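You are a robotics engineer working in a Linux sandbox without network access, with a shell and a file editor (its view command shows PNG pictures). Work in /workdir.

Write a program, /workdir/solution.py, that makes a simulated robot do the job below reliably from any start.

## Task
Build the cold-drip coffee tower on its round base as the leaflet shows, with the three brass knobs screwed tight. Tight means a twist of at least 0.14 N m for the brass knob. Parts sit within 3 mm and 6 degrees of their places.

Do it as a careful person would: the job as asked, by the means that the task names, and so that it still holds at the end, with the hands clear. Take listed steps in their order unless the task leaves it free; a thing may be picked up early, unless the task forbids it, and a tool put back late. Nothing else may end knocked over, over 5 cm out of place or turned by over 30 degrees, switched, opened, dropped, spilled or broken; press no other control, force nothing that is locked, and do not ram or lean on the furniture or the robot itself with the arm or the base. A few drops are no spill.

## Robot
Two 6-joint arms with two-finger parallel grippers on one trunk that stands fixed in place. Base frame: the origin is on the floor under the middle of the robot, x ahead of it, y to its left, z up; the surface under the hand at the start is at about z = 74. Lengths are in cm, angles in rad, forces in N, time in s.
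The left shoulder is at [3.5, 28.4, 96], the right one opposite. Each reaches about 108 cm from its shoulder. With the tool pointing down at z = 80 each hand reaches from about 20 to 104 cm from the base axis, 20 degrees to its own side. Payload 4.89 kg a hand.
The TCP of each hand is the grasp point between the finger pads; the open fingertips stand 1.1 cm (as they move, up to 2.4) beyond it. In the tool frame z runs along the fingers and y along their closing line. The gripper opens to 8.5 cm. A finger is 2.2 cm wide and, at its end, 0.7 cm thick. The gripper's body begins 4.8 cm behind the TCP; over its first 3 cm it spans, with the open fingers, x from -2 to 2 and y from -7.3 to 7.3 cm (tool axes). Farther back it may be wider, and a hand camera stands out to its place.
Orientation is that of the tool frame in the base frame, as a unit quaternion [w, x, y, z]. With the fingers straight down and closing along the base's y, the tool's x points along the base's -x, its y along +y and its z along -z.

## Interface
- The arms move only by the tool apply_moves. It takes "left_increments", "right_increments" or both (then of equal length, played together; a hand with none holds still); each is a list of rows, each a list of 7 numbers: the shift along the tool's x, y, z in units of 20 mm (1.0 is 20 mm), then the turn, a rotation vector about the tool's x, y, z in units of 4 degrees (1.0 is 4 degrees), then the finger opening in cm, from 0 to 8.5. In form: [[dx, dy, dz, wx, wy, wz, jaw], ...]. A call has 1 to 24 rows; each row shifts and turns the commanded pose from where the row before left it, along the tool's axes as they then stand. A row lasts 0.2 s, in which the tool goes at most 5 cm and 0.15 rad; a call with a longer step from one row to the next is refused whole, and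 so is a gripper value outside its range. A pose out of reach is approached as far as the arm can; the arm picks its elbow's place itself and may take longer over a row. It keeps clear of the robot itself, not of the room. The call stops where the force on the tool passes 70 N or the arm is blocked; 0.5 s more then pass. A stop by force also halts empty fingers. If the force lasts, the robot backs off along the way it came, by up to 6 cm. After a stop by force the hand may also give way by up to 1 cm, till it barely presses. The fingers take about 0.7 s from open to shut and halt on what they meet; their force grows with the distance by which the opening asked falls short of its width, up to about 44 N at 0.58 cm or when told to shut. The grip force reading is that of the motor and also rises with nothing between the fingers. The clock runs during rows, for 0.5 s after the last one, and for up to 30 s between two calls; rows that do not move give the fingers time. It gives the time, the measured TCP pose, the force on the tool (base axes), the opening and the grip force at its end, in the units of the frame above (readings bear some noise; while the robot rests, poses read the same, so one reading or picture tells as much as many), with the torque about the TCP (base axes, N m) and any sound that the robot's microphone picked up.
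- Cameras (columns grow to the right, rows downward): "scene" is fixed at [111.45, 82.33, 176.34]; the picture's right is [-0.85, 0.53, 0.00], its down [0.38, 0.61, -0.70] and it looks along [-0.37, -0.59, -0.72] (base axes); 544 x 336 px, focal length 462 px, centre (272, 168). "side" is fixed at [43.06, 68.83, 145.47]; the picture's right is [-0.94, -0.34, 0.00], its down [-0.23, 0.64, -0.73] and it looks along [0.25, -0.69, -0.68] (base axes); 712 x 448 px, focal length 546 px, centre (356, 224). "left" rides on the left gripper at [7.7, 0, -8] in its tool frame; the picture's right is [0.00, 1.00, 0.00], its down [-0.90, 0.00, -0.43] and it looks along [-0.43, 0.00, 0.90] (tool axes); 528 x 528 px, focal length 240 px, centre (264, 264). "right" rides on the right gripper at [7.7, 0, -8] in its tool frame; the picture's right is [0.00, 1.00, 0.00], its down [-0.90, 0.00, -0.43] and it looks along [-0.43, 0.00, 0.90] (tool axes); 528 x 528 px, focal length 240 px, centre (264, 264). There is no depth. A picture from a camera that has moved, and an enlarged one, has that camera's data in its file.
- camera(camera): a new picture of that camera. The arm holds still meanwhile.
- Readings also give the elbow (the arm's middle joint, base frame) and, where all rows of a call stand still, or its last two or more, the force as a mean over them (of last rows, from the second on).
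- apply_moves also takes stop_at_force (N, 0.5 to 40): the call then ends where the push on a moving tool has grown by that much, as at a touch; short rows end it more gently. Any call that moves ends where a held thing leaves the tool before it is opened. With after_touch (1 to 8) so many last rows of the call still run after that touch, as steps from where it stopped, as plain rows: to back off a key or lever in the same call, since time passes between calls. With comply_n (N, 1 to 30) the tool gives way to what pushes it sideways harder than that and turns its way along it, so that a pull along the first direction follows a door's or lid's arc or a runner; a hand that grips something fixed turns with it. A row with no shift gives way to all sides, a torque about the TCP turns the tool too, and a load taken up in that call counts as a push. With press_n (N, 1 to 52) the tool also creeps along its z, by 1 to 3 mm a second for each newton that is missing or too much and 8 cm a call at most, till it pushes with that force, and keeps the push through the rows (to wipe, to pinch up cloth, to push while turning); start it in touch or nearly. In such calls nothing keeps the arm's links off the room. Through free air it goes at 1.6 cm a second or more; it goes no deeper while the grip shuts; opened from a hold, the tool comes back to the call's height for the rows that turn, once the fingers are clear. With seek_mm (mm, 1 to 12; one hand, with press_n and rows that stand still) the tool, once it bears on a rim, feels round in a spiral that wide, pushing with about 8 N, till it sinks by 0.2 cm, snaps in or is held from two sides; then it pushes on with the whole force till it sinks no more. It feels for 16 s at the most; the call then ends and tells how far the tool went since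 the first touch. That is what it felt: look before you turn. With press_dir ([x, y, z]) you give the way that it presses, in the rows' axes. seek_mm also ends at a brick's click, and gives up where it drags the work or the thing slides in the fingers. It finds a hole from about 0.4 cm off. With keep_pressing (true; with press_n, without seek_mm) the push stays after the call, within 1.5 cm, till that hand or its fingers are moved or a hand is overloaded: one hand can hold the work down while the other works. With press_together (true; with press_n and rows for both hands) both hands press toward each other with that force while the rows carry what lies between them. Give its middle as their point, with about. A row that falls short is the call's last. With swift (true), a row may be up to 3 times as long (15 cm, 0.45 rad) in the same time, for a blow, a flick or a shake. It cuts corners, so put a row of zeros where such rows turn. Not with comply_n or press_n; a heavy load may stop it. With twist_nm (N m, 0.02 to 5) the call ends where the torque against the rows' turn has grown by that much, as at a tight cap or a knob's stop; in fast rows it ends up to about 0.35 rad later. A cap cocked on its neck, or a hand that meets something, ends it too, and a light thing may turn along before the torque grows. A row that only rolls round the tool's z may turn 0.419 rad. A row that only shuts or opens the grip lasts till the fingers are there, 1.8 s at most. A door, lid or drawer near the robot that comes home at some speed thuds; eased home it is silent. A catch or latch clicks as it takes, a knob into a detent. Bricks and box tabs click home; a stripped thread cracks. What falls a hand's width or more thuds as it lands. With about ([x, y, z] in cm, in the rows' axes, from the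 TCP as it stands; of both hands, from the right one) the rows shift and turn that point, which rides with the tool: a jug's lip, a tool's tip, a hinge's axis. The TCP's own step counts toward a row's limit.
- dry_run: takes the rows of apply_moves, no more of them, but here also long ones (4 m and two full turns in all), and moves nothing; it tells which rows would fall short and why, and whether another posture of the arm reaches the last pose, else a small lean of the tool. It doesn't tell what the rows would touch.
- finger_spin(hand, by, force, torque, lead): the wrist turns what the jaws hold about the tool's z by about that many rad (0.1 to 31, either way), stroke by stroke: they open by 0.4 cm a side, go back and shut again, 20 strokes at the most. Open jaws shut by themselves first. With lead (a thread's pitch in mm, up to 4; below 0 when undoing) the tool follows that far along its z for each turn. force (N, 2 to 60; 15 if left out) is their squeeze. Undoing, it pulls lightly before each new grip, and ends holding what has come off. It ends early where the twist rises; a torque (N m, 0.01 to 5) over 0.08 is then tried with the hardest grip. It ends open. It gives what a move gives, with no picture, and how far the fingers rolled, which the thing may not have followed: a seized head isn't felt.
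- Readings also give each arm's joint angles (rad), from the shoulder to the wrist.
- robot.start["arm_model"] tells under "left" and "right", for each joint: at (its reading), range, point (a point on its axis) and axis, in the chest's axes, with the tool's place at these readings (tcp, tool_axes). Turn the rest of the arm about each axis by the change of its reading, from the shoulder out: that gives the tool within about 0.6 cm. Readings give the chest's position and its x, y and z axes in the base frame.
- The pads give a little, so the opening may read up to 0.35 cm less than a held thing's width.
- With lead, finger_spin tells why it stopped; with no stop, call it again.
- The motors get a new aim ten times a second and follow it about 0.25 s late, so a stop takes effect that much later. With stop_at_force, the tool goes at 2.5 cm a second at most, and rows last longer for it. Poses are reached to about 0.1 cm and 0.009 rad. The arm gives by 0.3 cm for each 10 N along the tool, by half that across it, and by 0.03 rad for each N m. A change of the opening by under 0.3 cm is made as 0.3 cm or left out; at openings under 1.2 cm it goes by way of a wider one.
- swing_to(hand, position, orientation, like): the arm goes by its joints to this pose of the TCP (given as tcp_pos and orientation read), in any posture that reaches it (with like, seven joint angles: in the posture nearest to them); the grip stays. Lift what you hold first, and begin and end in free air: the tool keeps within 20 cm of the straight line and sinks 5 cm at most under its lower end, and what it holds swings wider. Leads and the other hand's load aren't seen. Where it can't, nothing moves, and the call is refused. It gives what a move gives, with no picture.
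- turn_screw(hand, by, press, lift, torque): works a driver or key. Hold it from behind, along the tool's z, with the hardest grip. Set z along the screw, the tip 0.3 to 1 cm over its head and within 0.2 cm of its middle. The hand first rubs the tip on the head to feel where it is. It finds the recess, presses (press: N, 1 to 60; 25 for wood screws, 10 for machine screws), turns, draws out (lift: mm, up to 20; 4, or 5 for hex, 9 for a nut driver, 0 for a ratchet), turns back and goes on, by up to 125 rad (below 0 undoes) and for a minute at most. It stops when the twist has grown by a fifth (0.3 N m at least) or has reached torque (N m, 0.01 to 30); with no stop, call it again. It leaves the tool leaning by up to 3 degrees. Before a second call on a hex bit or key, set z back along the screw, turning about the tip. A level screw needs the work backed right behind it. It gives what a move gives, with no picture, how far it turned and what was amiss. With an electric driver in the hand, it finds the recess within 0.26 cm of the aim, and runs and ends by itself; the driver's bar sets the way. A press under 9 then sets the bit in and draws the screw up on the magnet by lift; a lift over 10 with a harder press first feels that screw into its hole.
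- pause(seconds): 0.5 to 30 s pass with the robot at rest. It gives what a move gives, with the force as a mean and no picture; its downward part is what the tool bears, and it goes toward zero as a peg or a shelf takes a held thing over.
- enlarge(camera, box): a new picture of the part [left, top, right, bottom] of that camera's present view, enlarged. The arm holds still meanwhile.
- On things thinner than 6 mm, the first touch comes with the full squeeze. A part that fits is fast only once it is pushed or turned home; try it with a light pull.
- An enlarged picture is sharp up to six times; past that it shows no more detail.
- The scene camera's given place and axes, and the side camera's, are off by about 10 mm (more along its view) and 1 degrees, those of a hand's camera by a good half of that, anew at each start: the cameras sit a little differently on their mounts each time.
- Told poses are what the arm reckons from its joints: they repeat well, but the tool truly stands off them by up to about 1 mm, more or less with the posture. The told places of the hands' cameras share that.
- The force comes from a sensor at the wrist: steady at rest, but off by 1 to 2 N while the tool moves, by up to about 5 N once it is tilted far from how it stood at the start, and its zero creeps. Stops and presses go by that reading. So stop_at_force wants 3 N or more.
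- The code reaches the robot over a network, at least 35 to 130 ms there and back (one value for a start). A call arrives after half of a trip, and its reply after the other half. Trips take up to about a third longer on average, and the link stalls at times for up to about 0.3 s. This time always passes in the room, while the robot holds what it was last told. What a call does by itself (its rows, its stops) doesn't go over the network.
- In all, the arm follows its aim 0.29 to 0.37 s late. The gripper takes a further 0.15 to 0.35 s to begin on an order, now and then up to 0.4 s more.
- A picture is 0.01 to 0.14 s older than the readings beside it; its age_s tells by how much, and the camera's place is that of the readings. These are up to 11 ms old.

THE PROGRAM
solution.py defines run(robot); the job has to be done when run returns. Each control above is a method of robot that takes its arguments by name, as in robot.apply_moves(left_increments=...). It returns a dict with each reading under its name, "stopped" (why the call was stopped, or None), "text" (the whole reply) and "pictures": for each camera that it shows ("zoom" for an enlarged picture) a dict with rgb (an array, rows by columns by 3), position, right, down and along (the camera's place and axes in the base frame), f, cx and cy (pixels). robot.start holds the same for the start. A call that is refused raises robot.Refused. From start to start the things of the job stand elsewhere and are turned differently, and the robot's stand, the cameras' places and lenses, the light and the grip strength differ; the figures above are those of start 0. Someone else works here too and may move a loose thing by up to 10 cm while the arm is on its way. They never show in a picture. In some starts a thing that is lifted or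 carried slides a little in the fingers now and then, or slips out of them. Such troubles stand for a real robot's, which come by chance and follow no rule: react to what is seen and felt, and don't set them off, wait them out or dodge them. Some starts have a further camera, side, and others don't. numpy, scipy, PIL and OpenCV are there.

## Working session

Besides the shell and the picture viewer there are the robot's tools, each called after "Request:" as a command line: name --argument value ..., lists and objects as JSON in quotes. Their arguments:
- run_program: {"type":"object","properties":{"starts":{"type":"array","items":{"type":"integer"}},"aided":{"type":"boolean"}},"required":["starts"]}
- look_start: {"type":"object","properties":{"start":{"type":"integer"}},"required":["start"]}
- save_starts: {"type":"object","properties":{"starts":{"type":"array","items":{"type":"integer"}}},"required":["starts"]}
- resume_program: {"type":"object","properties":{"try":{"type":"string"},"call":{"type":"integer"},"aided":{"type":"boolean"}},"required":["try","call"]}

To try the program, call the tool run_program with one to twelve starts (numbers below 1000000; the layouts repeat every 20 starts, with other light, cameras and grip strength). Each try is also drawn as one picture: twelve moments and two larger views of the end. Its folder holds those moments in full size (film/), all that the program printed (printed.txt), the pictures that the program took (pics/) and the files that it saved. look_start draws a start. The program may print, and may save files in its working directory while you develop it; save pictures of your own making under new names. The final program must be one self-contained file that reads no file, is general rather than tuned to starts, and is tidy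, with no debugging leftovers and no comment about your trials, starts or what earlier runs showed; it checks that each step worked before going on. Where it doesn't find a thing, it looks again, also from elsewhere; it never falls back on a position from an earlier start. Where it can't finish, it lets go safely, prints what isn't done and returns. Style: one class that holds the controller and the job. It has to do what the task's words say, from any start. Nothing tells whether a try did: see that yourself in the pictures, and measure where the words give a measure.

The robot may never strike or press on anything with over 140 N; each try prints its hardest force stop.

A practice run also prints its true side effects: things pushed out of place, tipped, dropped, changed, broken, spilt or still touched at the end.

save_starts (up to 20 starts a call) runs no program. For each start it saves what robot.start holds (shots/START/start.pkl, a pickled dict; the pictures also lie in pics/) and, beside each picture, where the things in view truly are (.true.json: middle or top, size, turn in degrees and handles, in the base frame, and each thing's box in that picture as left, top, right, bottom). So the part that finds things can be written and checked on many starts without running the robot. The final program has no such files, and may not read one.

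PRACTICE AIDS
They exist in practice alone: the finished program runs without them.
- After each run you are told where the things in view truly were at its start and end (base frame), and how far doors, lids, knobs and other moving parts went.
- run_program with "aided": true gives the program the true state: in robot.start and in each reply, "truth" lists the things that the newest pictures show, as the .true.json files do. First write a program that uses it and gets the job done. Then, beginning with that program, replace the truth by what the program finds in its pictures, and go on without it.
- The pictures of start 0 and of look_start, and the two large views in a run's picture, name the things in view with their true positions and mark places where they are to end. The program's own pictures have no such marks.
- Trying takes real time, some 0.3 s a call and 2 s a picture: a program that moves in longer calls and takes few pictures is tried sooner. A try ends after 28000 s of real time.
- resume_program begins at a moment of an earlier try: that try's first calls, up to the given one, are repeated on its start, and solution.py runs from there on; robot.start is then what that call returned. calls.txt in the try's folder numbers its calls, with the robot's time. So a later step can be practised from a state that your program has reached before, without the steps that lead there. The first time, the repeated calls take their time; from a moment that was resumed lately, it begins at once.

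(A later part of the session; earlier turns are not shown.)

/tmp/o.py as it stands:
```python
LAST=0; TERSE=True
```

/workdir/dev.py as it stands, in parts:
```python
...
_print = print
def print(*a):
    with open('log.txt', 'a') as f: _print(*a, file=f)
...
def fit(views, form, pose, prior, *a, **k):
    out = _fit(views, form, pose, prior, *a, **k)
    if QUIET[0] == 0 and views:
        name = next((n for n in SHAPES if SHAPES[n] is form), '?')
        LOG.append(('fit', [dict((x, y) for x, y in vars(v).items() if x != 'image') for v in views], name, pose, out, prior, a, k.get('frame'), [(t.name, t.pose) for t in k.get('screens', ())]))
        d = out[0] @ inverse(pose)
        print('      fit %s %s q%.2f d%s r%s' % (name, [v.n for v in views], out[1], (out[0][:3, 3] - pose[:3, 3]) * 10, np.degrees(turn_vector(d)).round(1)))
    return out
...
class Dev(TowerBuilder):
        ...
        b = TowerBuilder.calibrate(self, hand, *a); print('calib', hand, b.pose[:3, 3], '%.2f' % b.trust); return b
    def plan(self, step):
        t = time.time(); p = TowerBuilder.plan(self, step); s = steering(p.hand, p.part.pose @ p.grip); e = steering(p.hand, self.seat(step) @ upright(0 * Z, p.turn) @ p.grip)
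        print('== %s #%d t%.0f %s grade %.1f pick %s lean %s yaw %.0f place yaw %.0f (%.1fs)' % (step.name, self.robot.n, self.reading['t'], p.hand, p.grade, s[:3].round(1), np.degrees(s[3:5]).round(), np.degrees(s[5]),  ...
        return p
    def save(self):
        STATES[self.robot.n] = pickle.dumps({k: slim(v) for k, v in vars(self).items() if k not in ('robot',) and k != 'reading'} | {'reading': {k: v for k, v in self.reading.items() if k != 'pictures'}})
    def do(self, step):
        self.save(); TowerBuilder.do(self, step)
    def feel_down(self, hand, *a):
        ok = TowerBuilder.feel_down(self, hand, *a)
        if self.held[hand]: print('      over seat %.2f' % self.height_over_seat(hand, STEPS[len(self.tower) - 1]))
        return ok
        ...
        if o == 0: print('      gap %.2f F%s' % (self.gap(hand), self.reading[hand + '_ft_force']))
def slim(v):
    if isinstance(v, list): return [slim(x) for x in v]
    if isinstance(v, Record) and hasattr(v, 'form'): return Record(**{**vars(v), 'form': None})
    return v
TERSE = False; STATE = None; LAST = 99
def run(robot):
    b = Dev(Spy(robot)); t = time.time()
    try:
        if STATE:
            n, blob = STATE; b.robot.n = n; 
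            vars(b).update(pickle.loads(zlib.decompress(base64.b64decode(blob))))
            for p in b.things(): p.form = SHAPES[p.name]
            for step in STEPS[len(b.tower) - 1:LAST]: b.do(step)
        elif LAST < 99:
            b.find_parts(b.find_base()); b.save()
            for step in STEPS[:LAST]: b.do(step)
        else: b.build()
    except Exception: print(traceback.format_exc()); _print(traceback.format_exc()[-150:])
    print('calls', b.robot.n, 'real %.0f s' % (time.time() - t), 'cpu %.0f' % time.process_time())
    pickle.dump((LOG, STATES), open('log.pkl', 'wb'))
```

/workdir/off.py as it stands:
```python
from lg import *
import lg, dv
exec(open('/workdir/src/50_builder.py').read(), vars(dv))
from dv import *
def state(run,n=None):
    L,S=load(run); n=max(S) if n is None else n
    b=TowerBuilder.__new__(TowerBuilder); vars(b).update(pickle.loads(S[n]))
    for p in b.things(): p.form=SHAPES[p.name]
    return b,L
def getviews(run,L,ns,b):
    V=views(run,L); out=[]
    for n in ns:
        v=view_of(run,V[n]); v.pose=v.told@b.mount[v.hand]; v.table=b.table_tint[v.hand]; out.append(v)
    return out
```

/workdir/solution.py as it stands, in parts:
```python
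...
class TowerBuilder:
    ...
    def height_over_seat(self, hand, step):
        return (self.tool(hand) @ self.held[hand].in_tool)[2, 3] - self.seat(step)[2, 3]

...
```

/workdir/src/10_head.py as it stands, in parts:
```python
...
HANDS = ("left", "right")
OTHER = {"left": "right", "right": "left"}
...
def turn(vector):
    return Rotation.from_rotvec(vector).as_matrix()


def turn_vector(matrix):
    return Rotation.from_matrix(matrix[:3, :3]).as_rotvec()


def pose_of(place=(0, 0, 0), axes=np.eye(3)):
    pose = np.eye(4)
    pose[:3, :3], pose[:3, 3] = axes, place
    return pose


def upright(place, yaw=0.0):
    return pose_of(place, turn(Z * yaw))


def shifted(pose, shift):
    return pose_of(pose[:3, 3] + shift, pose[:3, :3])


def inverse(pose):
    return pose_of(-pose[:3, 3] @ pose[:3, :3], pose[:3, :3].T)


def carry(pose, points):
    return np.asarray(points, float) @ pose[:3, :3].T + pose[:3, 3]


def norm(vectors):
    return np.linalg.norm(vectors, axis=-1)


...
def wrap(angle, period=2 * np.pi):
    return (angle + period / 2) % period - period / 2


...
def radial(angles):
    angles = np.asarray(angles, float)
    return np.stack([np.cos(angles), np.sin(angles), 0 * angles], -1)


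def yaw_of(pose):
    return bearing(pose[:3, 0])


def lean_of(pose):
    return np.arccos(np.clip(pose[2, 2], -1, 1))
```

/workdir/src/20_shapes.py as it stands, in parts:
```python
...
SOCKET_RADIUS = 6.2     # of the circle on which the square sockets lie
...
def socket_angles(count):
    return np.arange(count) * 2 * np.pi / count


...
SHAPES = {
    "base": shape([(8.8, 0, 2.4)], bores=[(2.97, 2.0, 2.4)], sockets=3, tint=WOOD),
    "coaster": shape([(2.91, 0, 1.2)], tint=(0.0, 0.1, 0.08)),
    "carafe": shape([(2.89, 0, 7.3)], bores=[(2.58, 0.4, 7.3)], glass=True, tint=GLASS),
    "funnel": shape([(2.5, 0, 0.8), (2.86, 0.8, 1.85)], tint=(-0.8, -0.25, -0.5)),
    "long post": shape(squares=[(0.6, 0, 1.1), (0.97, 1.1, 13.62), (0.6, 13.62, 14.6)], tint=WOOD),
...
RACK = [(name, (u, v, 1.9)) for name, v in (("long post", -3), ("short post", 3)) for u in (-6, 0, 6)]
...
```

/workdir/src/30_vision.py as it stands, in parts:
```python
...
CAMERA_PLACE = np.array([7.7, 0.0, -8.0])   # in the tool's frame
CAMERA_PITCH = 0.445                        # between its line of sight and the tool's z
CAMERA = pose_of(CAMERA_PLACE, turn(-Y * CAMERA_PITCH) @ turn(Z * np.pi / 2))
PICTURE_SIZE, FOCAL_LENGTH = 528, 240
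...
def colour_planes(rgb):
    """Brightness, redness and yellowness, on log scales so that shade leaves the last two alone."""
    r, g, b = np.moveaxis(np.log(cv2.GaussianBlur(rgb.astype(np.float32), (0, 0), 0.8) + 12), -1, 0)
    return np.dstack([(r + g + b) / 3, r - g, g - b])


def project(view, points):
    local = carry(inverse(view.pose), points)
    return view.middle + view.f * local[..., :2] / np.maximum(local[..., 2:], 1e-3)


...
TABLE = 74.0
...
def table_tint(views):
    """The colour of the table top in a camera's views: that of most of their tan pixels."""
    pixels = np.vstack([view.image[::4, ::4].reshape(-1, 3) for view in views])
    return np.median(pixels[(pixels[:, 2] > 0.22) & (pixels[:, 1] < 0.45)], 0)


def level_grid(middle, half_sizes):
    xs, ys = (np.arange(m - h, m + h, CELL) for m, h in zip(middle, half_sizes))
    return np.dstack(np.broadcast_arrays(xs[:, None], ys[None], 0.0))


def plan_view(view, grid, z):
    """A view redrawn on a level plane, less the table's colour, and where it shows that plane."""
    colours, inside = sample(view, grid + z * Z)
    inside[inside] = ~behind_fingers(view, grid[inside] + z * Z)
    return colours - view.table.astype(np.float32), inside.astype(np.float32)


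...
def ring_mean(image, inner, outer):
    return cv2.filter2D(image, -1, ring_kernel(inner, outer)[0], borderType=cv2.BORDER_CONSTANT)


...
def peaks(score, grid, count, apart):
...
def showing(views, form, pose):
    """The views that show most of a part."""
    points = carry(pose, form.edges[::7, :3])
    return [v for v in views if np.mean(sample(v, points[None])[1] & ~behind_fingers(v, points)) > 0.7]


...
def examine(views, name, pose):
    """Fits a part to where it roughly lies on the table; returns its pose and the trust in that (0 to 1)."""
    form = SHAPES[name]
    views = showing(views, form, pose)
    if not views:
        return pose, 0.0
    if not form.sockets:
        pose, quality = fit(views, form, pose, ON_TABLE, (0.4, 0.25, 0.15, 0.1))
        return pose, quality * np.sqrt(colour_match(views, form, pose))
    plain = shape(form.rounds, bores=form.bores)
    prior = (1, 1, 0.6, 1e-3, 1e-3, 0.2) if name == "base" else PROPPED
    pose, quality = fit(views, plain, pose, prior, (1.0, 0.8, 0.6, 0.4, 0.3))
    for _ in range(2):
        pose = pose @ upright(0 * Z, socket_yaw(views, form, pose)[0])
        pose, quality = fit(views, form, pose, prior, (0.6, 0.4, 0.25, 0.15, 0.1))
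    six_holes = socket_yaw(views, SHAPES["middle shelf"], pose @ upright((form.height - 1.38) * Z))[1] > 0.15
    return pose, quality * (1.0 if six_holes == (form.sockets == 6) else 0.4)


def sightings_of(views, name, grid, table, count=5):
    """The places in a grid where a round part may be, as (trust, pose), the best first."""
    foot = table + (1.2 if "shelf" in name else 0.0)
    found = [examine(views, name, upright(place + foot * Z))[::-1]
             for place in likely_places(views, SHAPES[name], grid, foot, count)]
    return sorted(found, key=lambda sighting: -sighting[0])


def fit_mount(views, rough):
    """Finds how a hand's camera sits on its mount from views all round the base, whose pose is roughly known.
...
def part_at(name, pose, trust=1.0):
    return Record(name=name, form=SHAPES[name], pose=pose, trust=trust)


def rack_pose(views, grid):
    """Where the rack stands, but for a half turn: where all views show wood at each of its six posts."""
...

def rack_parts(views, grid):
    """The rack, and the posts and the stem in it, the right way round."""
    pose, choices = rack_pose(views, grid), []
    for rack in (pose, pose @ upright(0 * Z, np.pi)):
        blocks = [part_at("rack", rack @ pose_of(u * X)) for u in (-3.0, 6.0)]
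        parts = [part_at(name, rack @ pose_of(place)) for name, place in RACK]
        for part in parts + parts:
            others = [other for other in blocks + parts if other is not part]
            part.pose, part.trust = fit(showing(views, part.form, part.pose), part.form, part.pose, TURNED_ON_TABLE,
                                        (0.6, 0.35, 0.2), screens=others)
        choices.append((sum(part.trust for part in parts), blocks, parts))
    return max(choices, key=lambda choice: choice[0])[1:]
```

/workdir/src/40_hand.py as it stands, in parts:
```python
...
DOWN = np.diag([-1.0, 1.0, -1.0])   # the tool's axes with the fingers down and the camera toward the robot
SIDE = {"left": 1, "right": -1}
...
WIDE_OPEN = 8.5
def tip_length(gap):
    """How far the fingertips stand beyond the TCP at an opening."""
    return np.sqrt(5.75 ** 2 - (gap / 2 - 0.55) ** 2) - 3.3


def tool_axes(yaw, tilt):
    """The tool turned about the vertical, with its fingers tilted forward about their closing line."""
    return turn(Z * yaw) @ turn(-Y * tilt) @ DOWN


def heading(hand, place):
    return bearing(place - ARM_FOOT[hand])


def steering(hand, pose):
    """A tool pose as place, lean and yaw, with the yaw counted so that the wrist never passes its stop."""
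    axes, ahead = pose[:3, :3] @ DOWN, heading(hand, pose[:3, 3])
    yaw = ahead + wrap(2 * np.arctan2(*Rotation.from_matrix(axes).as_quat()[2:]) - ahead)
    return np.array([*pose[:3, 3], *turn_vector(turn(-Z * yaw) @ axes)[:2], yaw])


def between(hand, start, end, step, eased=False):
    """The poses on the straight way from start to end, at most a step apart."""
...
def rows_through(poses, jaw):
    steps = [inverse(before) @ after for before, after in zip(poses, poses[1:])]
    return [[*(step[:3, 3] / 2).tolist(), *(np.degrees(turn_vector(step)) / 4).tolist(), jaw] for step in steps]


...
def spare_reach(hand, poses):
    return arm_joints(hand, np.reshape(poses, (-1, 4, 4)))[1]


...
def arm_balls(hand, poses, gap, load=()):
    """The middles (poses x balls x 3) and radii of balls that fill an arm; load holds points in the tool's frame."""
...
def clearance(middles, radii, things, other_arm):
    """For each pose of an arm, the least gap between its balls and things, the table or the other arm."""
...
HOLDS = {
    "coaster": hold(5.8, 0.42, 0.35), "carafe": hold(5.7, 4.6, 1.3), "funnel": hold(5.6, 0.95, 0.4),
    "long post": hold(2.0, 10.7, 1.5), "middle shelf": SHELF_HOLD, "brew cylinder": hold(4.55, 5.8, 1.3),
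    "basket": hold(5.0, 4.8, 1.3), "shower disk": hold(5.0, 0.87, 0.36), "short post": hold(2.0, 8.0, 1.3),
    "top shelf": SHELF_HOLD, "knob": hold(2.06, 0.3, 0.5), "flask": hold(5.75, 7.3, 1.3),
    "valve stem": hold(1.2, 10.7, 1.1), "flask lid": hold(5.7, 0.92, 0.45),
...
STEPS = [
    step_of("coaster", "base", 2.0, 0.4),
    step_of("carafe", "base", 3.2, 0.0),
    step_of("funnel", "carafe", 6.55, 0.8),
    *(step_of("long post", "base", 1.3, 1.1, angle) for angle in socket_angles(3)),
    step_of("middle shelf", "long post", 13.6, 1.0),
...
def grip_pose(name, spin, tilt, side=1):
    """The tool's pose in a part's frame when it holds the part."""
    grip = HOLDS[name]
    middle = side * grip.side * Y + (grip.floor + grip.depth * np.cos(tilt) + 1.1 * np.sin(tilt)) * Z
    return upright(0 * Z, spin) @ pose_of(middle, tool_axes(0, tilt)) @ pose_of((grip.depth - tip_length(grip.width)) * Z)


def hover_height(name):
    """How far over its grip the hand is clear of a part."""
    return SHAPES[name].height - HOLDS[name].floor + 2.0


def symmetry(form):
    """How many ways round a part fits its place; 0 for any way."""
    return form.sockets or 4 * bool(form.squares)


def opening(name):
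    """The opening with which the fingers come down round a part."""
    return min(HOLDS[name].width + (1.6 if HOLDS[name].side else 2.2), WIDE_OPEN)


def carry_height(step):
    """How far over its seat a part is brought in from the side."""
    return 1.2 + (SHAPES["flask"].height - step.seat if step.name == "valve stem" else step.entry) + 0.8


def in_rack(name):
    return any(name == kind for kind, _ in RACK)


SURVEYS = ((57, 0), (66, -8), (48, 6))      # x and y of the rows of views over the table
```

View /workdir/v/a.png

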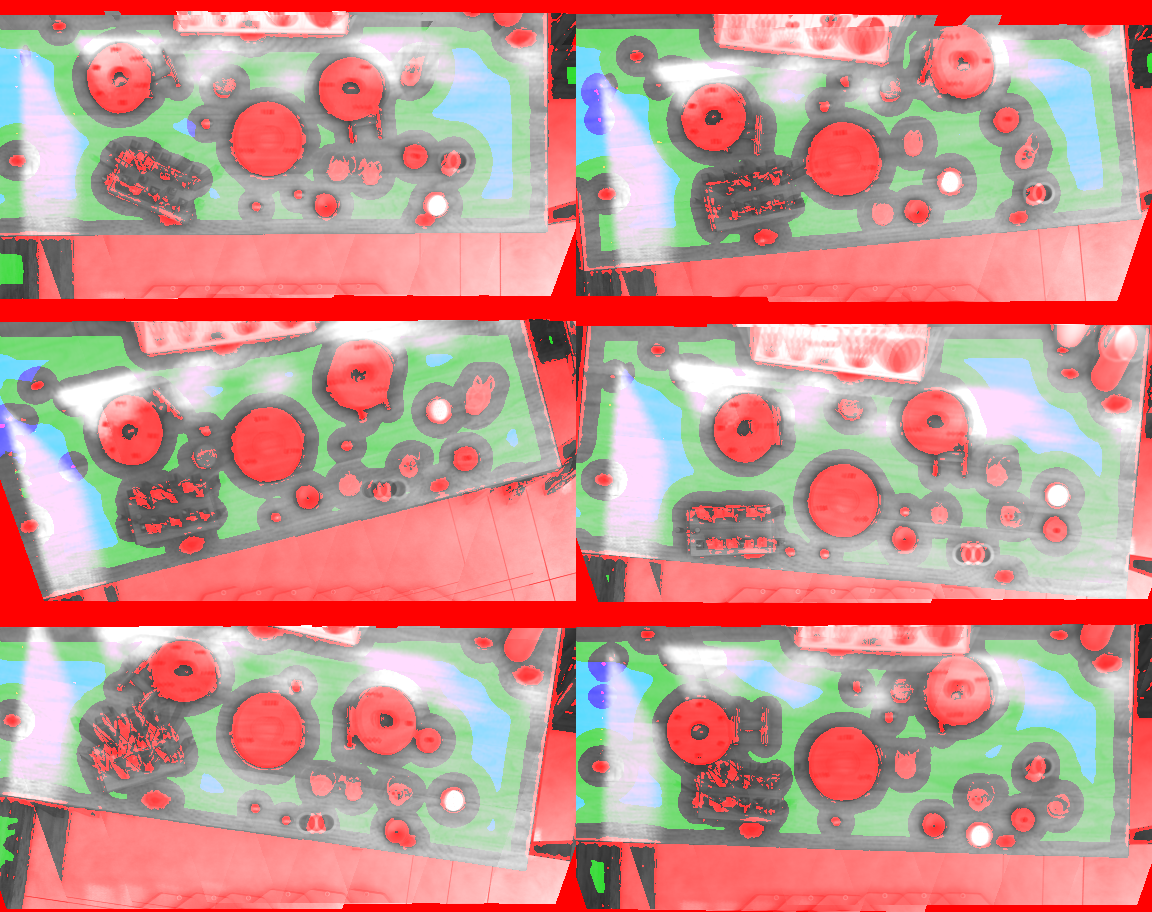

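```bash
cd /workdir; python3 - <<'E'
p='src/30_vision.py'; s=open(p).read()
s=s.replace('''    pose, quality = fit(views, plain, pose, prior, (1.0, 0.8, 0.6, 0.4, 0.3))
    for _ in range(2):''','''    leans = [0 * Z] if name == "base" else [0 * Z, *(0.15 * radial(socket_angles(3)))]
    pose, quality = max((fit(views, plain, pose @ pose_of(3 * norm(lean) * Z, turn(lean)), prior, (1, 0.8, 0.6, 0.4, 0.3))
                         for lean in leans), key=lambda result: result[1])
    for _ in range(2):''')
s=s.replace('''def sightings_of(views, name, grid, table, count=5):
    """The places in a grid where a round part may be, as (trust, pose), the best first."""
    foot = table + (1.2 if "shelf" in name else 0.0)
''','''def sightings_of(views, name, grid, table, count):
    """The places in a grid where a round part may be, as (trust, pose), the best first."""
    foot = table + (1.2 if "shelf" in name else 0.0)
''')
a=s.index('def rack_parts')
s=s[:a]+'''def rack_parts(views, grid):
    """The rack, and the posts and the stem in it, the right way round."""
    rough, choices = rack_pose(views, grid), []
    for rack in (rough, rough @ upright(0 * Z, np.pi)):
        for reaches in ((0.9, 0.6, 0.35, 0.2), (0.5, 0.3, 0.2)):
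            blocks = [part_at("rack", rack @ pose_of(u * X)) for u in (-3.0, 6.0)]
            *posts, stem = [part_at(name, rack @ pose_of(place)) for name, place in RACK]
            for post in posts:
                others = [other for other in blocks + posts if other is not post]
                post.pose, post.trust = fit(showing(views, post.form, post.pose), post.form, post.pose,
                                            TURNED_ON_TABLE, reaches, screens=others)
            rack = through([place for _, place in RACK[:6]], [post.pose[:3, 3] for post in posts],
                           [post.trust ** 3 + 1e-6 for post in posts])
        parts = [part_at(name, rack @ pose_of(place), np.mean([post.trust for post in posts])) for name, place in RACK]
        choices.append((parts[0].trust, blocks, parts))
    return max(choices, key=lambda choice: choice[0])[1:]


def clutter_map(views, grid):
    """Which cells of a grid are anything but bare table."""
    odd, seen = 0.0, 0.0
    for view in views:
        colours, inside = plan_view(view, grid, TABLE)
        fine, coarse = (cv2.GaussianBlur(colours[..., 0], (0, 0), width) for width in (1.0, 3.0))
        odd = odd + inside * ((norm(colours[..., 1:]) > 0.16) | (np.abs(fine - coarse) > 0.09) | (coarse < -0.8))
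        seen = seen + inside
    return (odd >= 0.6 * seen).astype(np.float32)
'''
s=s.replace("            *posts, stem = [part_at(name, rack @ pose_of(place)) for name, place in RACK]\n","            posts = [part_at(name, rack @ pose_of(place)) for name, place in RACK[:6]]\n")
open(p,'w').write(s)

p='src/10_head.py'; s=open(p).read()
s=s.rstrip('\n')+'''


def through(points, places, weights=None):
    """The upright pose that takes points as near as can be to places."""
    points, places = np.asarray(points, float), np.asarray(places, float)
    start, end = np.average(points, 0, weights), np.average(places, 0, weights)
    spokes = ((places - end) @ (1, 1j, 0)) * ((points - start) @ (1, -1j, 0))
    return upright(end, np.angle(np.average(spokes, 0, weights))) @ pose_of(-start)
'''
open(p,'w').write(s)

p='src/40_hand.py'; s=open(p).read()
s=s.replace("1.1 * np.sin(tilt)) * Z","1.1 * np.sin(abs(tilt))) * Z")
s=s.replace('''

SURVEYS = ((57, 0), (66, -8), (48, 6))      # x and y of the rows of views over the table
''','''

def seat_on(tower, step):
    """The pose in which a step's part is to end, as its supports stand in a tower."""
    supports = [part.pose for part in tower if part.name == step.support]
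    if len(supports) > 1:
        return through(SOCKET_RADIUS * radial(socket_angles(3)), [carry(pose, step.seat * Z) for pose in supports])
    if step.socket is None:
        return supports[0] @ pose_of(step.seat * Z)
    return supports[0] @ upright(step.seat * Z + SOCKET_RADIUS * radial(step.socket), step.socket)


def finished(tower):
    """A tower with all the parts that it still lacks."""
    tower = list(tower)
    for step in STEPS[len(tower) - 1:]:
        tower.append(part_at(step.name, seat_on(tower, step)))
    return tower
''')
open(p,'w').write(s)
E
cat > src/50_builder.py <<'E'


# ---------------------------------------------------------------- the job

SURE = 0.3                                      # the trust from which a sighting counts
MARGIN = 2.5                                    # kept from everything on the way
SURVEYS = ((57, 0), (64, -8), (48, 6))          # x and y of the rows of views over the table
TILTS = np.radians([0, 8, 16, -16, 24, 32, -32, 40])
STANDING = (0.4, 0.4, 0.01, 1e-4, 1e-4, 0.05)   # priors for fit
SHIFTED = (0.3, 0.3, 0.3, 1e-4, 1e-4, 1e-4)
LOOSE = (0.3, 0.3, 0.3, 0.04, 0.04, 0.04)
THREAD_PITCH = 0.1
TIGHT = 0.2                                     # N m, for the knobs


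def pose_in(picture):
    axes = np.array([picture["right"], picture["down"], picture["along"]]).T
    return pose_of(picture["position"], Rotation.from_matrix(axes).as_matrix())


def ball_round(middle, radius):
    return middle + radius * np.vstack([np.eye(3), -np.eye(3)])


def without(things, *parts):
    return [thing for thing in things if not any(thing is part for part in parts)]


def viewpoint(hand, target, yaw, elevation, distance):
    """The tool pose from which a hand's camera faces a target; lower, if the arm cannot reach that."""
    for elevation in np.arange(elevation, 0, -0.05):
        axes = tool_axes(yaw, np.pi / 2 - CAMERA_PITCH - elevation)
        eye = target - distance * (np.cos(elevation) * radial(yaw) - np.sin(elevation) * Z)
        pose = pose_of(eye - axes @ CAMERA_PLACE, axes)
        if spare_reach(hand, pose)[0] > 1.5:
            break
    return pose


def grades(hand, poses, rise, gap, things, other_arm, margin):
    """How good tool poses are, each with the pose that lies rise above it; below zero they will not do."""
    poses = np.array(poses)
    above = np.array([shifted(pose, rise * Z) for pose in poses])
    room = np.minimum(*(clearance(*arm_balls(hand, p, gap), things, other_arm) for p in (poses, above)))
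    reach = np.minimum(spare_reach(hand, poses), spare_reach(hand, above))
    twist = np.abs([steering(hand, pose)[5] - 0.7 * heading(hand, pose[:3, 3]) for pose in poses])
    fault = np.min([room - margin, reach - 1.0, 2.0 - twist], 0)
    return np.where(fault < 0, fault, 6 + 1.5 * np.minimum(room, 1.8) + 0.4 * np.minimum(reach, 4) - twist)


class TowerBuilder:
    """Finds the parts with the hand cameras and sets them one by one: one hand works, the other watches.

    A step that goes wrong raises RuntimeError; the builder then takes stock and goes on from what it finds.
    """

    def __init__(self, robot):
        self.robot, self.reading = robot, robot.start
        self.aim = {hand: self.tool(hand) for hand in HANDS}
        self.jaw = dict.fromkeys(HANDS, WIDE_OPEN)
        self.held = dict.fromkeys(HANDS)
        self.mount = dict.fromkeys(HANDS, np.eye(4))
        self.table_tint, self.clutter = {}, None
        self.middle = np.mean([self.aim[hand][1, 3] for hand in HANDS])
        self.tower, self.loose, self.rack, self.lost = [], [], [], []

    def things(self):
        return self.tower + self.loose + self.rack

    def steps_left(self):
        return STEPS[max(len(self.tower) - 1, 0):]

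    # ------------------------------------------------------------ moving

    def tool(self, hand):
        w, *vector = self.reading[hand + "_orientation"]
        return pose_of(self.reading[hand + "_tcp_pos"], Rotation.from_quat([*vector, w]).as_matrix())

    def gap(self, hand):
        return min(self.reading[hand + "_finger_gap"], WIDE_OPEN)

    def balls(self, hand):
        return arm_balls(hand, self.tool(hand), self.gap(hand))

    def play(self, hand, poses, **options):
        """Takes a hand through poses, the first of which is its present aim; tells whether nothing stopped it."""
        rows = rows_through([*poses, poses[-1]], self.jaw[hand])
        for first in range(0, len(rows), 24):
            self.reading = self.robot.apply_moves(**{hand + "_increments": rows[first:first + 24]}, **options)
            if self.reading["stopped"]:
                break
        self.aim[hand] = self.tool(hand) if self.reading["stopped"] or "press_n" in options else poses[-1]
        part = self.held[hand]
        if part and self.gap(hand) < HOLDS[part.name].width - 0.6:
            part.pose, self.held[hand] = self.tool(hand) @ part.in_tool, None
            self.lost.append(part)
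            raise RuntimeError(f"the {part.name} slipped out of the fingers")
        return not self.reading["stopped"]

    def move(self, hand, *goals):
        """Moves a hand through free air on straight legs."""
        poses = [self.aim[hand]]
        for goal in goals:
            poses += between(hand, poses[-1], goal, 4.5, eased=True)[1:]
        if not self.play(hand, poses):
            raise RuntimeError(f"the {hand} arm was stopped on its way ({self.reading['stopped']})")
        miss = inverse(self.tool(hand)) @ self.aim[hand]
        if norm(miss[:3, 3]) > 0.15 or norm(turn_vector(miss)) > 0.012:
            self.aim[hand] = self.tool(hand)

    def rise(self, hand, height):
        self.move(hand, shifted(self.aim[hand], height * Z))

    def feel_down(self, hand, depth, step, force):
        """Lowers a hand by depth, or till it touches something; tells whether it went all the way."""
        poses = between(hand, self.aim[hand], shifted(self.aim[hand], -depth * Z), step)
        return self.play(hand, poses, stop_at_force=force)

    def press(self, hand, force):
        down = (-Z @ self.aim[hand][:3, :3]).tolist()
        self.play(hand, [self.aim[hand]] * 5, press_n=force, press_dir=down)

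    def set_jaw(self, hand, gap):
        self.jaw[hand] = float(min(gap, WIDE_OPEN))
        self.play(hand, [self.aim[hand]])

    def travel(self, hand, goal):
        """Takes a hand to a pose by the lowest way that keeps well clear of everything."""
        part, ends, ways = self.held[hand], (self.aim[hand], goal), []
        load = carry(part.in_tool, part.form.edges[::9, :3]) if part else ()
        gap = max(self.gap(hand), self.jaw[hand])
        lowest = min(end[2, 3] for end in ends)
        for level, pull in product(lowest + np.arange(0, 45, 4), (0, 8, 16)):
            lifts = [max(level - end[2, 3], 0) for end in ends]
            vias = [shifted(end, lift * Z - pull * radial(heading(hand, end[:3, 3])))
                    for end, lift in zip(ends, lifts) if lift]
            stops = [ends[0], *vias, goal]
            poses = np.array([p for a, b in zip(stops, stops[1:]) for p in between(hand, a, b, 2.0)])
            gaps = clearance(*arm_balls(hand, poses, gap, load), self.things(), self.balls(OTHER[hand]))
            wanted = np.min([gaps[i] - 0.1 + 0.25 * norm(poses[:, :3, 3] - poses[i, :3, 3]) for i in (0, -1)], 0)
            reach = spare_reach(hand, poses)
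            slack = min((gaps - np.minimum(wanted, MARGIN)).min(), 3 * (reach.min() - min(1.0, reach[0], reach[-1])))
            ways.append((slack, stops[1:]))
            if slack >= 0:
                break
        slack, stops = max(ways, key=lambda way: way[0])
        if slack < -1.5:
            raise RuntimeError(f"there is no clear way for the {hand} hand")
        self.move(hand, *stops)

    def watch_pose(self, hand, height):
        target = np.array([*self.tower[0].pose[:2, 3], height])
        above = max(14.0, TABLE + 29 - height)
        return viewpoint(hand, target, -1.3 * SIDE[hand], np.arctan2(above, 33), np.hypot(above, 33))

    def watch(self, hand, height):
        """Puts a hand out of the way, at its own side, where its camera faces the tower at a height."""
        pose = self.watch_pose(hand, height)
        if norm(pose[:3, 3] - self.aim[hand][:3, 3]) > 3:
            self.jaw[hand] = WIDE_OPEN
            self.travel(hand, pose)

    # ------------------------------------------------------------ looking

    def look(self, hand, points=None, box=(0, 0, PICTURE_SIZE, PICTURE_SIZE)):
        """A view from a hand's camera, enlarged to take in points or a box of its picture."""
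        if points is not None:
            eye = Record(pose=self.tool(hand) @ CAMERA @ self.mount[hand], f=FOCAL_LENGTH, middle=PICTURE_SIZE / 2)
            pixels = np.clip(project(eye, points), 0, PICTURE_SIZE)
            size = int(np.clip(np.ptp(pixels, axis=0).max(), PICTURE_SIZE / 6, PICTURE_SIZE))
            corner = np.clip((pixels.min(0) + pixels.max(0) - size) // 2, 0, PICTURE_SIZE - size)
            box = (*corner, *(corner + size))
        picture = self.robot.enlarge(camera=hand, box=[int(edge) for edge in box])["pictures"]["zoom"]
        return Record(hand=hand, image=colour_planes(picture["rgb"]), told=pose_in(picture),
                      pose=pose_in(picture) @ self.mount[hand], f=picture["f"],
                      middle=np.array([picture["cx"], picture["cy"]]), tool=self.tool(hand), gap=self.gap(hand),
                      other_arm=self.balls(OTHER[hand]), table=self.table_tint.get(hand))

    def look_at(self, hand, parts, border):
        points = np.vstack([carry(part.pose, part.form.edges[:, :3]) for part in parts])
        return self.look(hand, np.vstack([points + nudge for nudge in ball_round(0, border)]))

    def survey(self, x, y):
        """Views of the whole table from high above, in a row across it."""
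        def station(hand, offset):
            poses = [pose_of((x - back, self.middle + y + offset, TABLE + 51), tool_axes(0, 0.14)) for back in range(20)]
            return next((pose for pose in poses if spare_reach(hand, pose)[0] > 1.5), poses[-1])

        views = []
        self.jaw = dict.fromkeys(HANDS, WIDE_OPEN)
        self.travel("left", station("left", 38))
        for hand, offsets in (("right", (-12, -30, -48)), ("left", (38, 22, 6))):
            for offset in offsets:
                self.travel(hand, station(hand, offset))
                views.append(self.look(hand, box=(110, 0, 418, 308)))
            tint = self.table_tint.setdefault(hand, table_tint(views[-3:]))
            for view in views[-3:]:
                view.table = tint
        return views

    def whole_table(self):
        return level_grid((70, self.middle - 5), (38, 72))

    def find_base(self):
        """Finds the base and calibrates both hand cameras on it; returns the views of the table."""
        for x, y in SURVEYS:
            views = self.survey(x, y)
            rough = {hand: sightings_of([view for view in views if view.hand == hand], "base", self.whole_table(), TABLE, 3)
                     for hand in HANDS}
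            if all(found and found[0][0] > SURE for found in rough.values()):
                bases = [self.calibrate(hand, rough[hand][0][1], views) for hand in HANDS]
                if all(base.trust > 0.6 for base in bases) and norm(bases[0].pose[:3, 3] - bases[1].pose[:3, 3]) < 0.6:
                    self.tower, self.middle = bases[1:], bases[1].pose[1, 3]
                    self.clutter = clutter_map(views, self.whole_table())
                    return views
        raise RuntimeError("the base was not found")

    def calibrate(self, hand, rough, survey):
        top = np.array([*rough[:2, 3], TABLE + SHAPES["base"].height])
        views = showing([view for view in survey if view.hand == hand], SHAPES["base"], rough)
        for yaw, elevation, distance in ((-1.3, 1.12, 32), (0, 0.8, 36), (0, 1.33, 32), (1.3, 1.12, 32)):
            self.travel(hand, viewpoint(hand, top, heading(hand, top) + yaw * SIDE[hand], elevation, distance))
            views.append(self.look(hand, top + 10.5 * radial(socket_angles(12))))
        self.travel(hand, pose_of((55, top[1] + 36 * SIDE[hand], TABLE + 42), DOWN))
        self.mount[hand], pose, quality = fit_mount(views, rough)
        for view in survey:
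            view.pose = view.told @ self.mount[view.hand]
        return part_at("base", upright([*pose[:2, 3], TABLE], yaw_of(pose)), quality)

    def missing(self):
        """The parts of the steps to come whose places are not known."""
        names = [step.name for step in self.steps_left()]
        for part in self.loose:
            names.remove(part.name)
        return names

    def is_free(self, part):
        rim = carry(part.pose, (part.form.radius - 0.6) * radial(socket_angles(12)) + part.form.height / 2 * Z)
        return all(norm(rim[:, :2] - thing.pose[:2, 3]).min() > thing.form.radius / (1.42 if thing.form.squares else 1)
                   for thing in self.things() if thing.name != "rack" or not in_rack(part.name))

    def identify(self, views, grid):
        """Notes the missing parts that views show in a grid; returns doubtful sightings of the rest."""
        names = set(self.missing())
        found = [part_at(name, pose, trust) for name in names if not in_rack(name)
                 for trust, pose in sightings_of(views, name, grid, TABLE, 3 if "shelf" in name else 6)]
        if any(map(in_rack, names)) and not self.rack:
            blocks, parts = rack_parts(views, grid)
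            found += parts
            self.rack = blocks if parts[0].trust > SURE + 0.1 else []
        doubtful = []
        for part in sorted(found, key=lambda part: -part.trust):
            if part.name in self.missing() and self.is_free(part):
                again = any(lost.name == part.name and norm(lost.pose[:3, 3] - part.pose[:3, 3]) < 1 for lost in self.lost)
                sure = bool(self.rack) if in_rack(part.name) else part.trust > SURE + 0.2 * again
                (self.loose if sure else doubtful).append(part)
        return doubtful

    def look_near(self, place, radius):
        """Looks at a patch of the table from two sides and notes the missing parts in it."""
        hand, views = "left" if place[1] > self.middle else "right", []
        target = np.array([*place[:2], TABLE + 4])
        self.watch(OTHER[hand], TABLE + 20)
        self.jaw[hand] = WIDE_OPEN
        for yaw in (-0.5, 0.5):
            self.travel(hand, viewpoint(hand, target, heading(hand, target) + yaw, 1.15, 46))
            views.append(self.look(hand, ball_round(target, radius + 3)))
        self.identify(views, level_grid(place[:2], (radius, radius)))

    def search(self, views):
        """Notes the missing parts in views of the whole table, with a closer look at the doubtful ones."""
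        doubtful = self.identify(views, self.whole_table())
        for _ in range(3):
            for name in dict.fromkeys(self.missing()):
                part = next((part for part in doubtful if part.name == name and self.is_free(part)), None)
                if part and name in self.missing():
                    doubtful = without(doubtful, part)
                    self.look_near(part.pose[:3, 3], 20 if in_rack(name) else part.form.radius + 6)

    def find_parts(self, views=None):
        """Looks till all parts of the steps to come are found: from several places, and under the shelves."""
        for x, y in SURVEYS:
            if self.missing():
                self.search(views or self.survey(x, y))
            for shelf in [part for part in self.loose if part.form.sockets and part.pose[2, 3] > TABLE + 0.4]:
                if any(SHAPES[name].height < 2.5 and not SHAPES[name].sockets for name in self.missing()):
                    place = shelf.pose[:3, 3]
                    self.relocate(shelf)
                    self.look_near(place, 12)
            views = None

    def refit(self, hand, part):
        """Takes a close look at a loose part; tells whether it is still there."""
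        prior = (0.4, 0.4, 0.1, 0.02, 0.02, 0.05) if part.form.sockets else STANDING
        pose, part.trust = fit([self.look_at(hand, [part], 1.5)], part.form, part.pose, prior,
                               screens=without(self.things(), part))
        if part.trust > SURE:
            part.pose = pose
        return part.trust > SURE

    def sight(self, hand, part, step):
        """A view from each hand of a part and its supports; the watcher's is made to agree on the supports."""
        supports = [thing for thing in self.tower if thing.name == step.support]
        own, side = (self.look_at(h, [part, *supports], 0.8) for h in (hand, OTHER[hand]))
        shifts = [0 * Z]
        for support in supports:
            screens = without([*self.tower, part], support)
            pose, trust = fit([own], support.form, support.pose, STANDING, (0.3, 0.2, 0.15, 0.1, 0.1), screens=screens)
            if trust > SURE + 0.1:
                support.pose = pose
            pose, trust = fit([side], support.form, support.pose, SHIFTED, (0.4, 0.3, 0.2, 0.15, 0.1), screens=screens)
            if trust > SURE:
                shifts.append(support.pose[:3, 3] - pose[:3, 3])
        side.pose = shifted(side.pose, np.mean(shifts[1:] or shifts, 0))
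        return own, side

    # ------------------------------------------------------------ planning

    def plan(self, part, goal, rise, things, tilts=TILTS, margin=0.25):
        """Chooses the hand, the grip and the way round that take a part to a goal, coming from rise above it."""
        grip, plans = HOLDS[part.name], []
        spins = socket_angles(4 if part.form.squares else 18)
        turns = socket_angles(symmetry(part.form) or 18)
        for tilt, hand in product(tilts, HANDS):
            if any(plan.grade > 8.5 - 4 * abs(tilt) for plan in plans):
                break
            watcher = arm_balls(OTHER[hand], self.watch_pose(OTHER[hand], goal[2, 3]), WIDE_OPEN)
            around = (without(things, part), watcher, margin)
            grips = [grip_pose(part.name, spin, tilt, side) for spin in spins for side in (1, -1)[:1 + bool(grip.side)]]
            picks = grades(hand, [part.pose @ g for g in grips], hover_height(part.name), opening(part.name), *around)
            for index in np.argsort(-picks)[:6 if symmetry(part.form) else 1]:
                ends = [goal @ upright(0 * Z, angle) for angle in turns]
                places = grades(hand, [end @ grips[index] for end in ends], rise, grip.width + 1.0, *around)
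                worst = min(picks[index], places.max())
                grade = worst if worst < 0 else (picks[index] + places.max()) / 2 - 4 * abs(tilt)
                plans.append(Record(grade=grade, hand=hand, part=part, grip=grips[index], goal=ends[places.argmax()]))
        return max(plans, key=lambda plan: plan.grade)

    def plan_step(self, part, index, margin=0.25):
        """The plan for a part as that of a step, with things as they will stand by then."""
        step, tower = STEPS[index], finished(self.tower)[:index + 1]
        later = [thing for thing in self.loose if any(thing.name == other.name for other in STEPS[index:])]
        tilts = TILTS[:2] if step.name == "knob" else TILTS
        return self.plan(part, seat_on(tower, step), carry_height(step), tower + later + self.rack, tilts, margin)

    def turn_of(self, part):
        """The index of the last step that needs a part of its kind."""
        return max(index for index, step in enumerate(STEPS) if step.name == part.name)

    def free_spots(self, part):
        """Places on the bare table, well away from everything, where a part could stand; the best first."""
        grid, radius = self.whole_table(), part.form.radius
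        score = 1 - 30 * ring_mean(self.clutter, 0, radius + 1.5) - 1.5 * ring_mean(self.clutter, 0, 12)
        score -= 0.006 * norm(grid[..., :2] - part.pose[:2, 3]) + (np.abs(grid[..., 1] - self.middle) > 56)
        for thing in self.things():
            score -= norm(grid[..., :2] - thing.pose[:2, 3]) < thing.form.radius + radius + 2.5
        return [upright(place + TABLE * Z) for place in peaks(score, grid, 16, 5.0)]

    def relocate(self, part):
        """Moves a loose part to a free place from which it can be taken when its turn comes."""
        for spot in self.free_spots(part):
            plan = self.plan(part, spot, 3.0, self.things())
            origin, part.pose = part.pose, plan.goal
            fine = plan.grade >= 0 and self.plan_step(part, self.turn_of(part), margin=0.6).grade >= 0
            part.pose = origin
            if fine:
                self.watch(OTHER[plan.hand], spot[2, 3])
                self.pick(plan)
                self.set_down(plan.hand, plan.goal)
                return True
        return False

    def make_room(self):
        """Moves aside each part that the tower would put out of the hands' reach before its turn."""
        for part in list(self.loose):
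            near = norm(part.pose[:2, 3] - self.tower[0].pose[:2, 3]) < part.form.radius + 22
            if near and not in_rack(part.name) and self.plan_step(part, self.turn_of(part), margin=0.4).grade < 0:
                self.relocate(part)

    # ------------------------------------------------------------ handling

    def pick(self, plan):
        hand, part = plan.hand, plan.part
        height = hover_height(part.name)
        self.jaw[hand] = opening(part.name)
        self.travel(hand, shifted(part.pose @ plan.grip, height * Z))
        there = self.refit(hand, part)
        if there:
            self.move(hand, shifted(part.pose @ plan.grip, height * Z))
            there = self.feel_down(hand, height, 0.5, 6.0) and self.refit(hand, part)
        self.loose = without(self.loose, part)
        if there and norm((part.pose @ plan.grip - self.tool(hand))[:3, 3]) < 0.6:
            self.move(hand, part.pose @ plan.grip)
            self.set_jaw(hand, 0.0)
            if abs(self.gap(hand) - HOLDS[part.name].width) < 0.4:
                part.in_tool, self.held[hand] = inverse(plan.grip), part
                self.rise(hand, 4.0)
                return
        self.lost.append(part)
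        raise RuntimeError(f"the {part.name} was not where it had been seen")

    def let_go(self, hand):
        part, self.held[hand] = self.held[hand], None
        self.set_jaw(hand, HOLDS[part.name].width + 1.0)
        self.rise(hand, hover_height(part.name))

    def set_down(self, hand, goal):
        """Stands the held part on the table."""
        part = self.held[hand]
        self.travel(hand, shifted(goal @ inverse(part.in_tool), 3.0 * Z))
        if self.feel_down(hand, 3.8, 0.25, 4.0):
            raise RuntimeError(f"the {part.name} did not meet the table")
        part.pose = goal
        self.let_go(hand)
        if not self.refit(hand, part):
            self.lost.append(part)
            raise RuntimeError(f"the {part.name} did not stay where it was set down")
        self.loose.append(part)

    def measure(self, hand, step):
        """Finds how the held part sits in the fingers, and where its supports stand."""
        part = self.held[hand]
        part.pose = self.tool(hand) @ part.in_tool
        pads = self.tool(hand) @ pose_of((tip_length(self.gap(hand)) - HOLDS[part.name].depth) * Z)
        prior = (0.3, 0.1, 0.3, 0.01, 0.03, 0.03 if part.form.sockets else 0.005)
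        part.pose, part.trust = fit(self.sight(hand, part, step), part.form, part.pose, prior, frame=pads,
                                    screens=self.tower)
        part.in_tool = inverse(self.tool(hand)) @ part.pose

    def align(self, hand, step, height):
        """Brings the held part upright over its seat, by sight."""
        part = self.held[hand]
        for _ in range(4):
            self.measure(hand, step)
            goal = shifted(seat_on(self.tower, step), height * Z)
            off = yaw_of(inverse(goal) @ part.pose)
            goal = goal @ upright(0 * Z, off - wrap(off, 2 * np.pi / symmetry(part.form)) if symmetry(part.form) else off)
            error = inverse(part.pose) @ goal
            self.move(hand, goal @ inverse(part.pose) @ self.aim[hand])
            if norm(error[:3, 3]) < 0.25 and norm(turn_vector(error)) < 0.02:
                return

    def over_seat(self, hand, step):
        return (self.tool(hand) @ self.held[hand].in_tool)[2, 3] - seat_on(self.tower, step)[2, 3]

    def insert(self, hand, step):
        """Lowers the held part into its seat; if it catches, looks again and tries a little to one side."""
        depth = 0.85 if step.name == "knob" else 0.25
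        for offset in (0 * Z, 0 * Z, *(0.1 * radial(socket_angles(4)))):
            self.align(hand, step, step.entry + 1.2)
            if offset.any():
                self.move(hand, shifted(self.aim[hand], offset))
            self.feel_down(hand, step.entry + 1.6, 0.15, 5.0)
            if step.name != "knob" and self.over_seat(hand, step) < max(step.entry - 0.3, depth):
                self.press(hand, 12.0)
            if self.over_seat(hand, step) < depth:
                return
            self.rise(hand, step.entry + 1.2 - self.over_seat(hand, step))
        raise RuntimeError(f"the {step.name} would not go into its seat")

    def screw(self, hand, step, grip):
        """Runs the held knob down its stud in long strokes of the wrist, then tightens it."""
        seat, height = seat_on(self.tower, step)[:3, 3], self.over_seat(hand, step)
        self.held[hand], first = None, steering(hand, self.aim[hand])[5]
        yaws = heading(hand, seat) + np.linspace(2.6, -2.6, 14 if grip[2, 2] < -0.9999 else 38)
        spin = steering(hand, grip)[5]
        stroke = [upright(seat, yaw - spin) @ grip for yaw in yaws]
        stroke = [pose for pose in stroke if spare_reach(hand, shifted(pose, height * Z))[0] > 0.6]
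        sweep = (len(stroke) - 1) * (yaws[0] - yaws[1])
        start = inverse(pose_of(seat)) @ self.aim[hand]
        poses = [upright(seat - 0.08 * Z, -angle) @ start for angle in np.arange(0, min(2.5, sweep / 2, first - yaws[-1]), 0.14)]
        self.jaw[hand] = HOLDS["knob"].width - 0.2
        self.play(hand, [self.aim[hand]] * 2 + poses, twist_nm=0.1)
        for _ in range(int(70 / sweep)):
            level = [shifted(pose, height * Z) for pose in stroke]
            self.jaw[hand] = HOLDS["knob"].width + 1.0
            here = np.argmin([norm(turn_vector(inverse(pose) @ self.aim[hand])) for pose in level])
            self.play(hand, [self.aim[hand], *between(hand, self.aim[hand], level[here], 1.0), *level[:here][::-1]])
            height = max(height - THREAD_PITCH * sweep / (2 * np.pi), -0.05)
            self.jaw[hand] = HOLDS["knob"].width - 0.2
            if not self.play(hand, [level[0]] * 2 + [shifted(pose, height * Z) for pose in stroke], twist_nm=0.1):
                break
        self.set_jaw(hand, HOLDS["knob"].width + 1.0)
        self.move(hand, shifted(stroke[len(stroke) // 2], height * Z))
        for _ in range(3):
            self.reading = self.robot.finger_spin(hand=hand, by=12.0, force=15.0, torque=TIGHT, lead=10 * THREAD_PITCH)
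            self.aim[hand] = self.tool(hand)
            if "torque" in (self.reading["stopped"] or ""):
                return
        raise RuntimeError("the knob would not get tight")

    def check(self, hand, part, step):
        """Looks whether a part that was let go sits in its place."""
        views = self.sight(hand, part, step)
        pose, part.trust = fit(views, part.form, part.pose, LOOSE, screens=self.tower)
        error = inverse(seat_on(self.tower, step)) @ pose
        part.pose = fit(views[:1], part.form, part.pose, STANDING, screens=self.tower)[0]
        return error

    def do(self, step):
        """Takes a step's part to its place in the tower."""
        index = len(self.tower) - 1
        plans = [self.plan_step(part, index) for part in self.loose if part.name == step.name]
        if not plans:
            raise RuntimeError(f"the {step.name} was not found")
        plan = max(plans, key=lambda plan: plan.grade)
        hand, part = plan.hand, plan.part
        if plan.grade < 0:
            if in_rack(part.name) or not self.relocate(part):
                raise RuntimeError(f"neither hand can take the {step.name} to its place")
            return
        self.watch(OTHER[hand], plan.goal[2, 3])
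        above = shifted(plan.goal @ plan.grip, carry_height(step) * Z)
        if part.form.sockets:
            self.jaw[hand] = WIDE_OPEN
            self.travel(hand, above)
            posts = self.tower[-3:]
            view = self.look_at(hand, posts, 0.8)
            for post in posts:
                pose, trust = fit([view], post.form, post.pose, STANDING, (0.3, 0.2, 0.15, 0.1), screens=without(self.tower, post))
                post.pose = pose if trust > SURE else post.pose
        self.pick(plan)
        self.travel(hand, above)
        if carry_height(step) > step.entry + 3:
            self.align(hand, step, carry_height(step))
            self.feel_down(hand, carry_height(step) - step.entry - 1.2, 0.5, 4.0)
        self.insert(hand, step)
        part.pose = seat_on(self.tower, step)
        if step.name == "knob":
            self.screw(hand, step, plan.grip)
            self.held[hand] = part
        self.let_go(hand)
        self.check(hand, part, step)
        self.tower.append(part)

    # ------------------------------------------------------------ the whole

    def recover(self):
        """Frees the hands and finds what has gone astray."""
        for hand in HANDS:
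            part = self.held[hand]
            if part:
                raise RuntimeError("still holding")
            if self.tool(hand)[2, 3] < TABLE + 20 or self.jaw[hand] < 1:
                self.set_jaw(hand, max(self.gap(hand) + 1.0, 3.0))
                self.rise(hand, 5.0)
        for part in self.lost[-1:]:
            if part.name in self.missing():
                self.look_near(part.pose[:3, 3], 13 + part.form.radius)
        self.find_parts()

    def build(self, views=None):
        if not self.tower:
            views = self.find_base()
        troubles, settled = 0, views is None
        while self.steps_left():
            try:
                if not settled:
                    self.find_parts(views)
                    views = None
                    self.make_room()
                    settled = True
                self.do(self.steps_left()[0])
            except RuntimeError as trouble:
                print(f"Trouble: {trouble}.")
                troubles, settled, views = troubles + 1, False, None
                if troubles > 4:
                    raise
                self.recover()
        for hand in HANDS:
            self.watch(hand, TABLE + 30)


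def run(robot):
    TowerBuilder(robot).build()
E
python3 - <<'E'
p='/workdir/dev.py'; s=open(p).read()
a=s.index("    def plan(self, step):"); b=s.index("    def save(self):")
s=s[:a]+'''    def pick(self, p):
        s = steering(p.hand, p.part.pose @ p.grip); e = steering(p.hand, p.goal @ p.grip)
        print('== %s #%d t%.0f %s grade %.1f pick %s lean %s yaw %.0f goal %s yaw %.0f' % (p.part.name, self.robot.n, self.reading['t'], p.hand, p.grade, s[:3].round(1), np.degrees(s[3:5]).round(), np.degrees(s[5]), p.goal[:3, 3].round(1), np.degrees(e[5])))
        TowerBuilder.pick(self, p)
    def check(self, hand, part, step):
        e = TowerBuilder.check(self, hand, part, step)
        print('   CHECK %s q%.2f mm%s lean %.1f' % (part.name, part.trust, e[:3, 3] * 10, np.degrees(lean_of(e)))); return e
    def recover(self):
        self.save(); print('RECOVER at', self.robot.n, traceback.format_exc()[-400:])
        if HALT and 'had been seen' not in traceback.format_exc():
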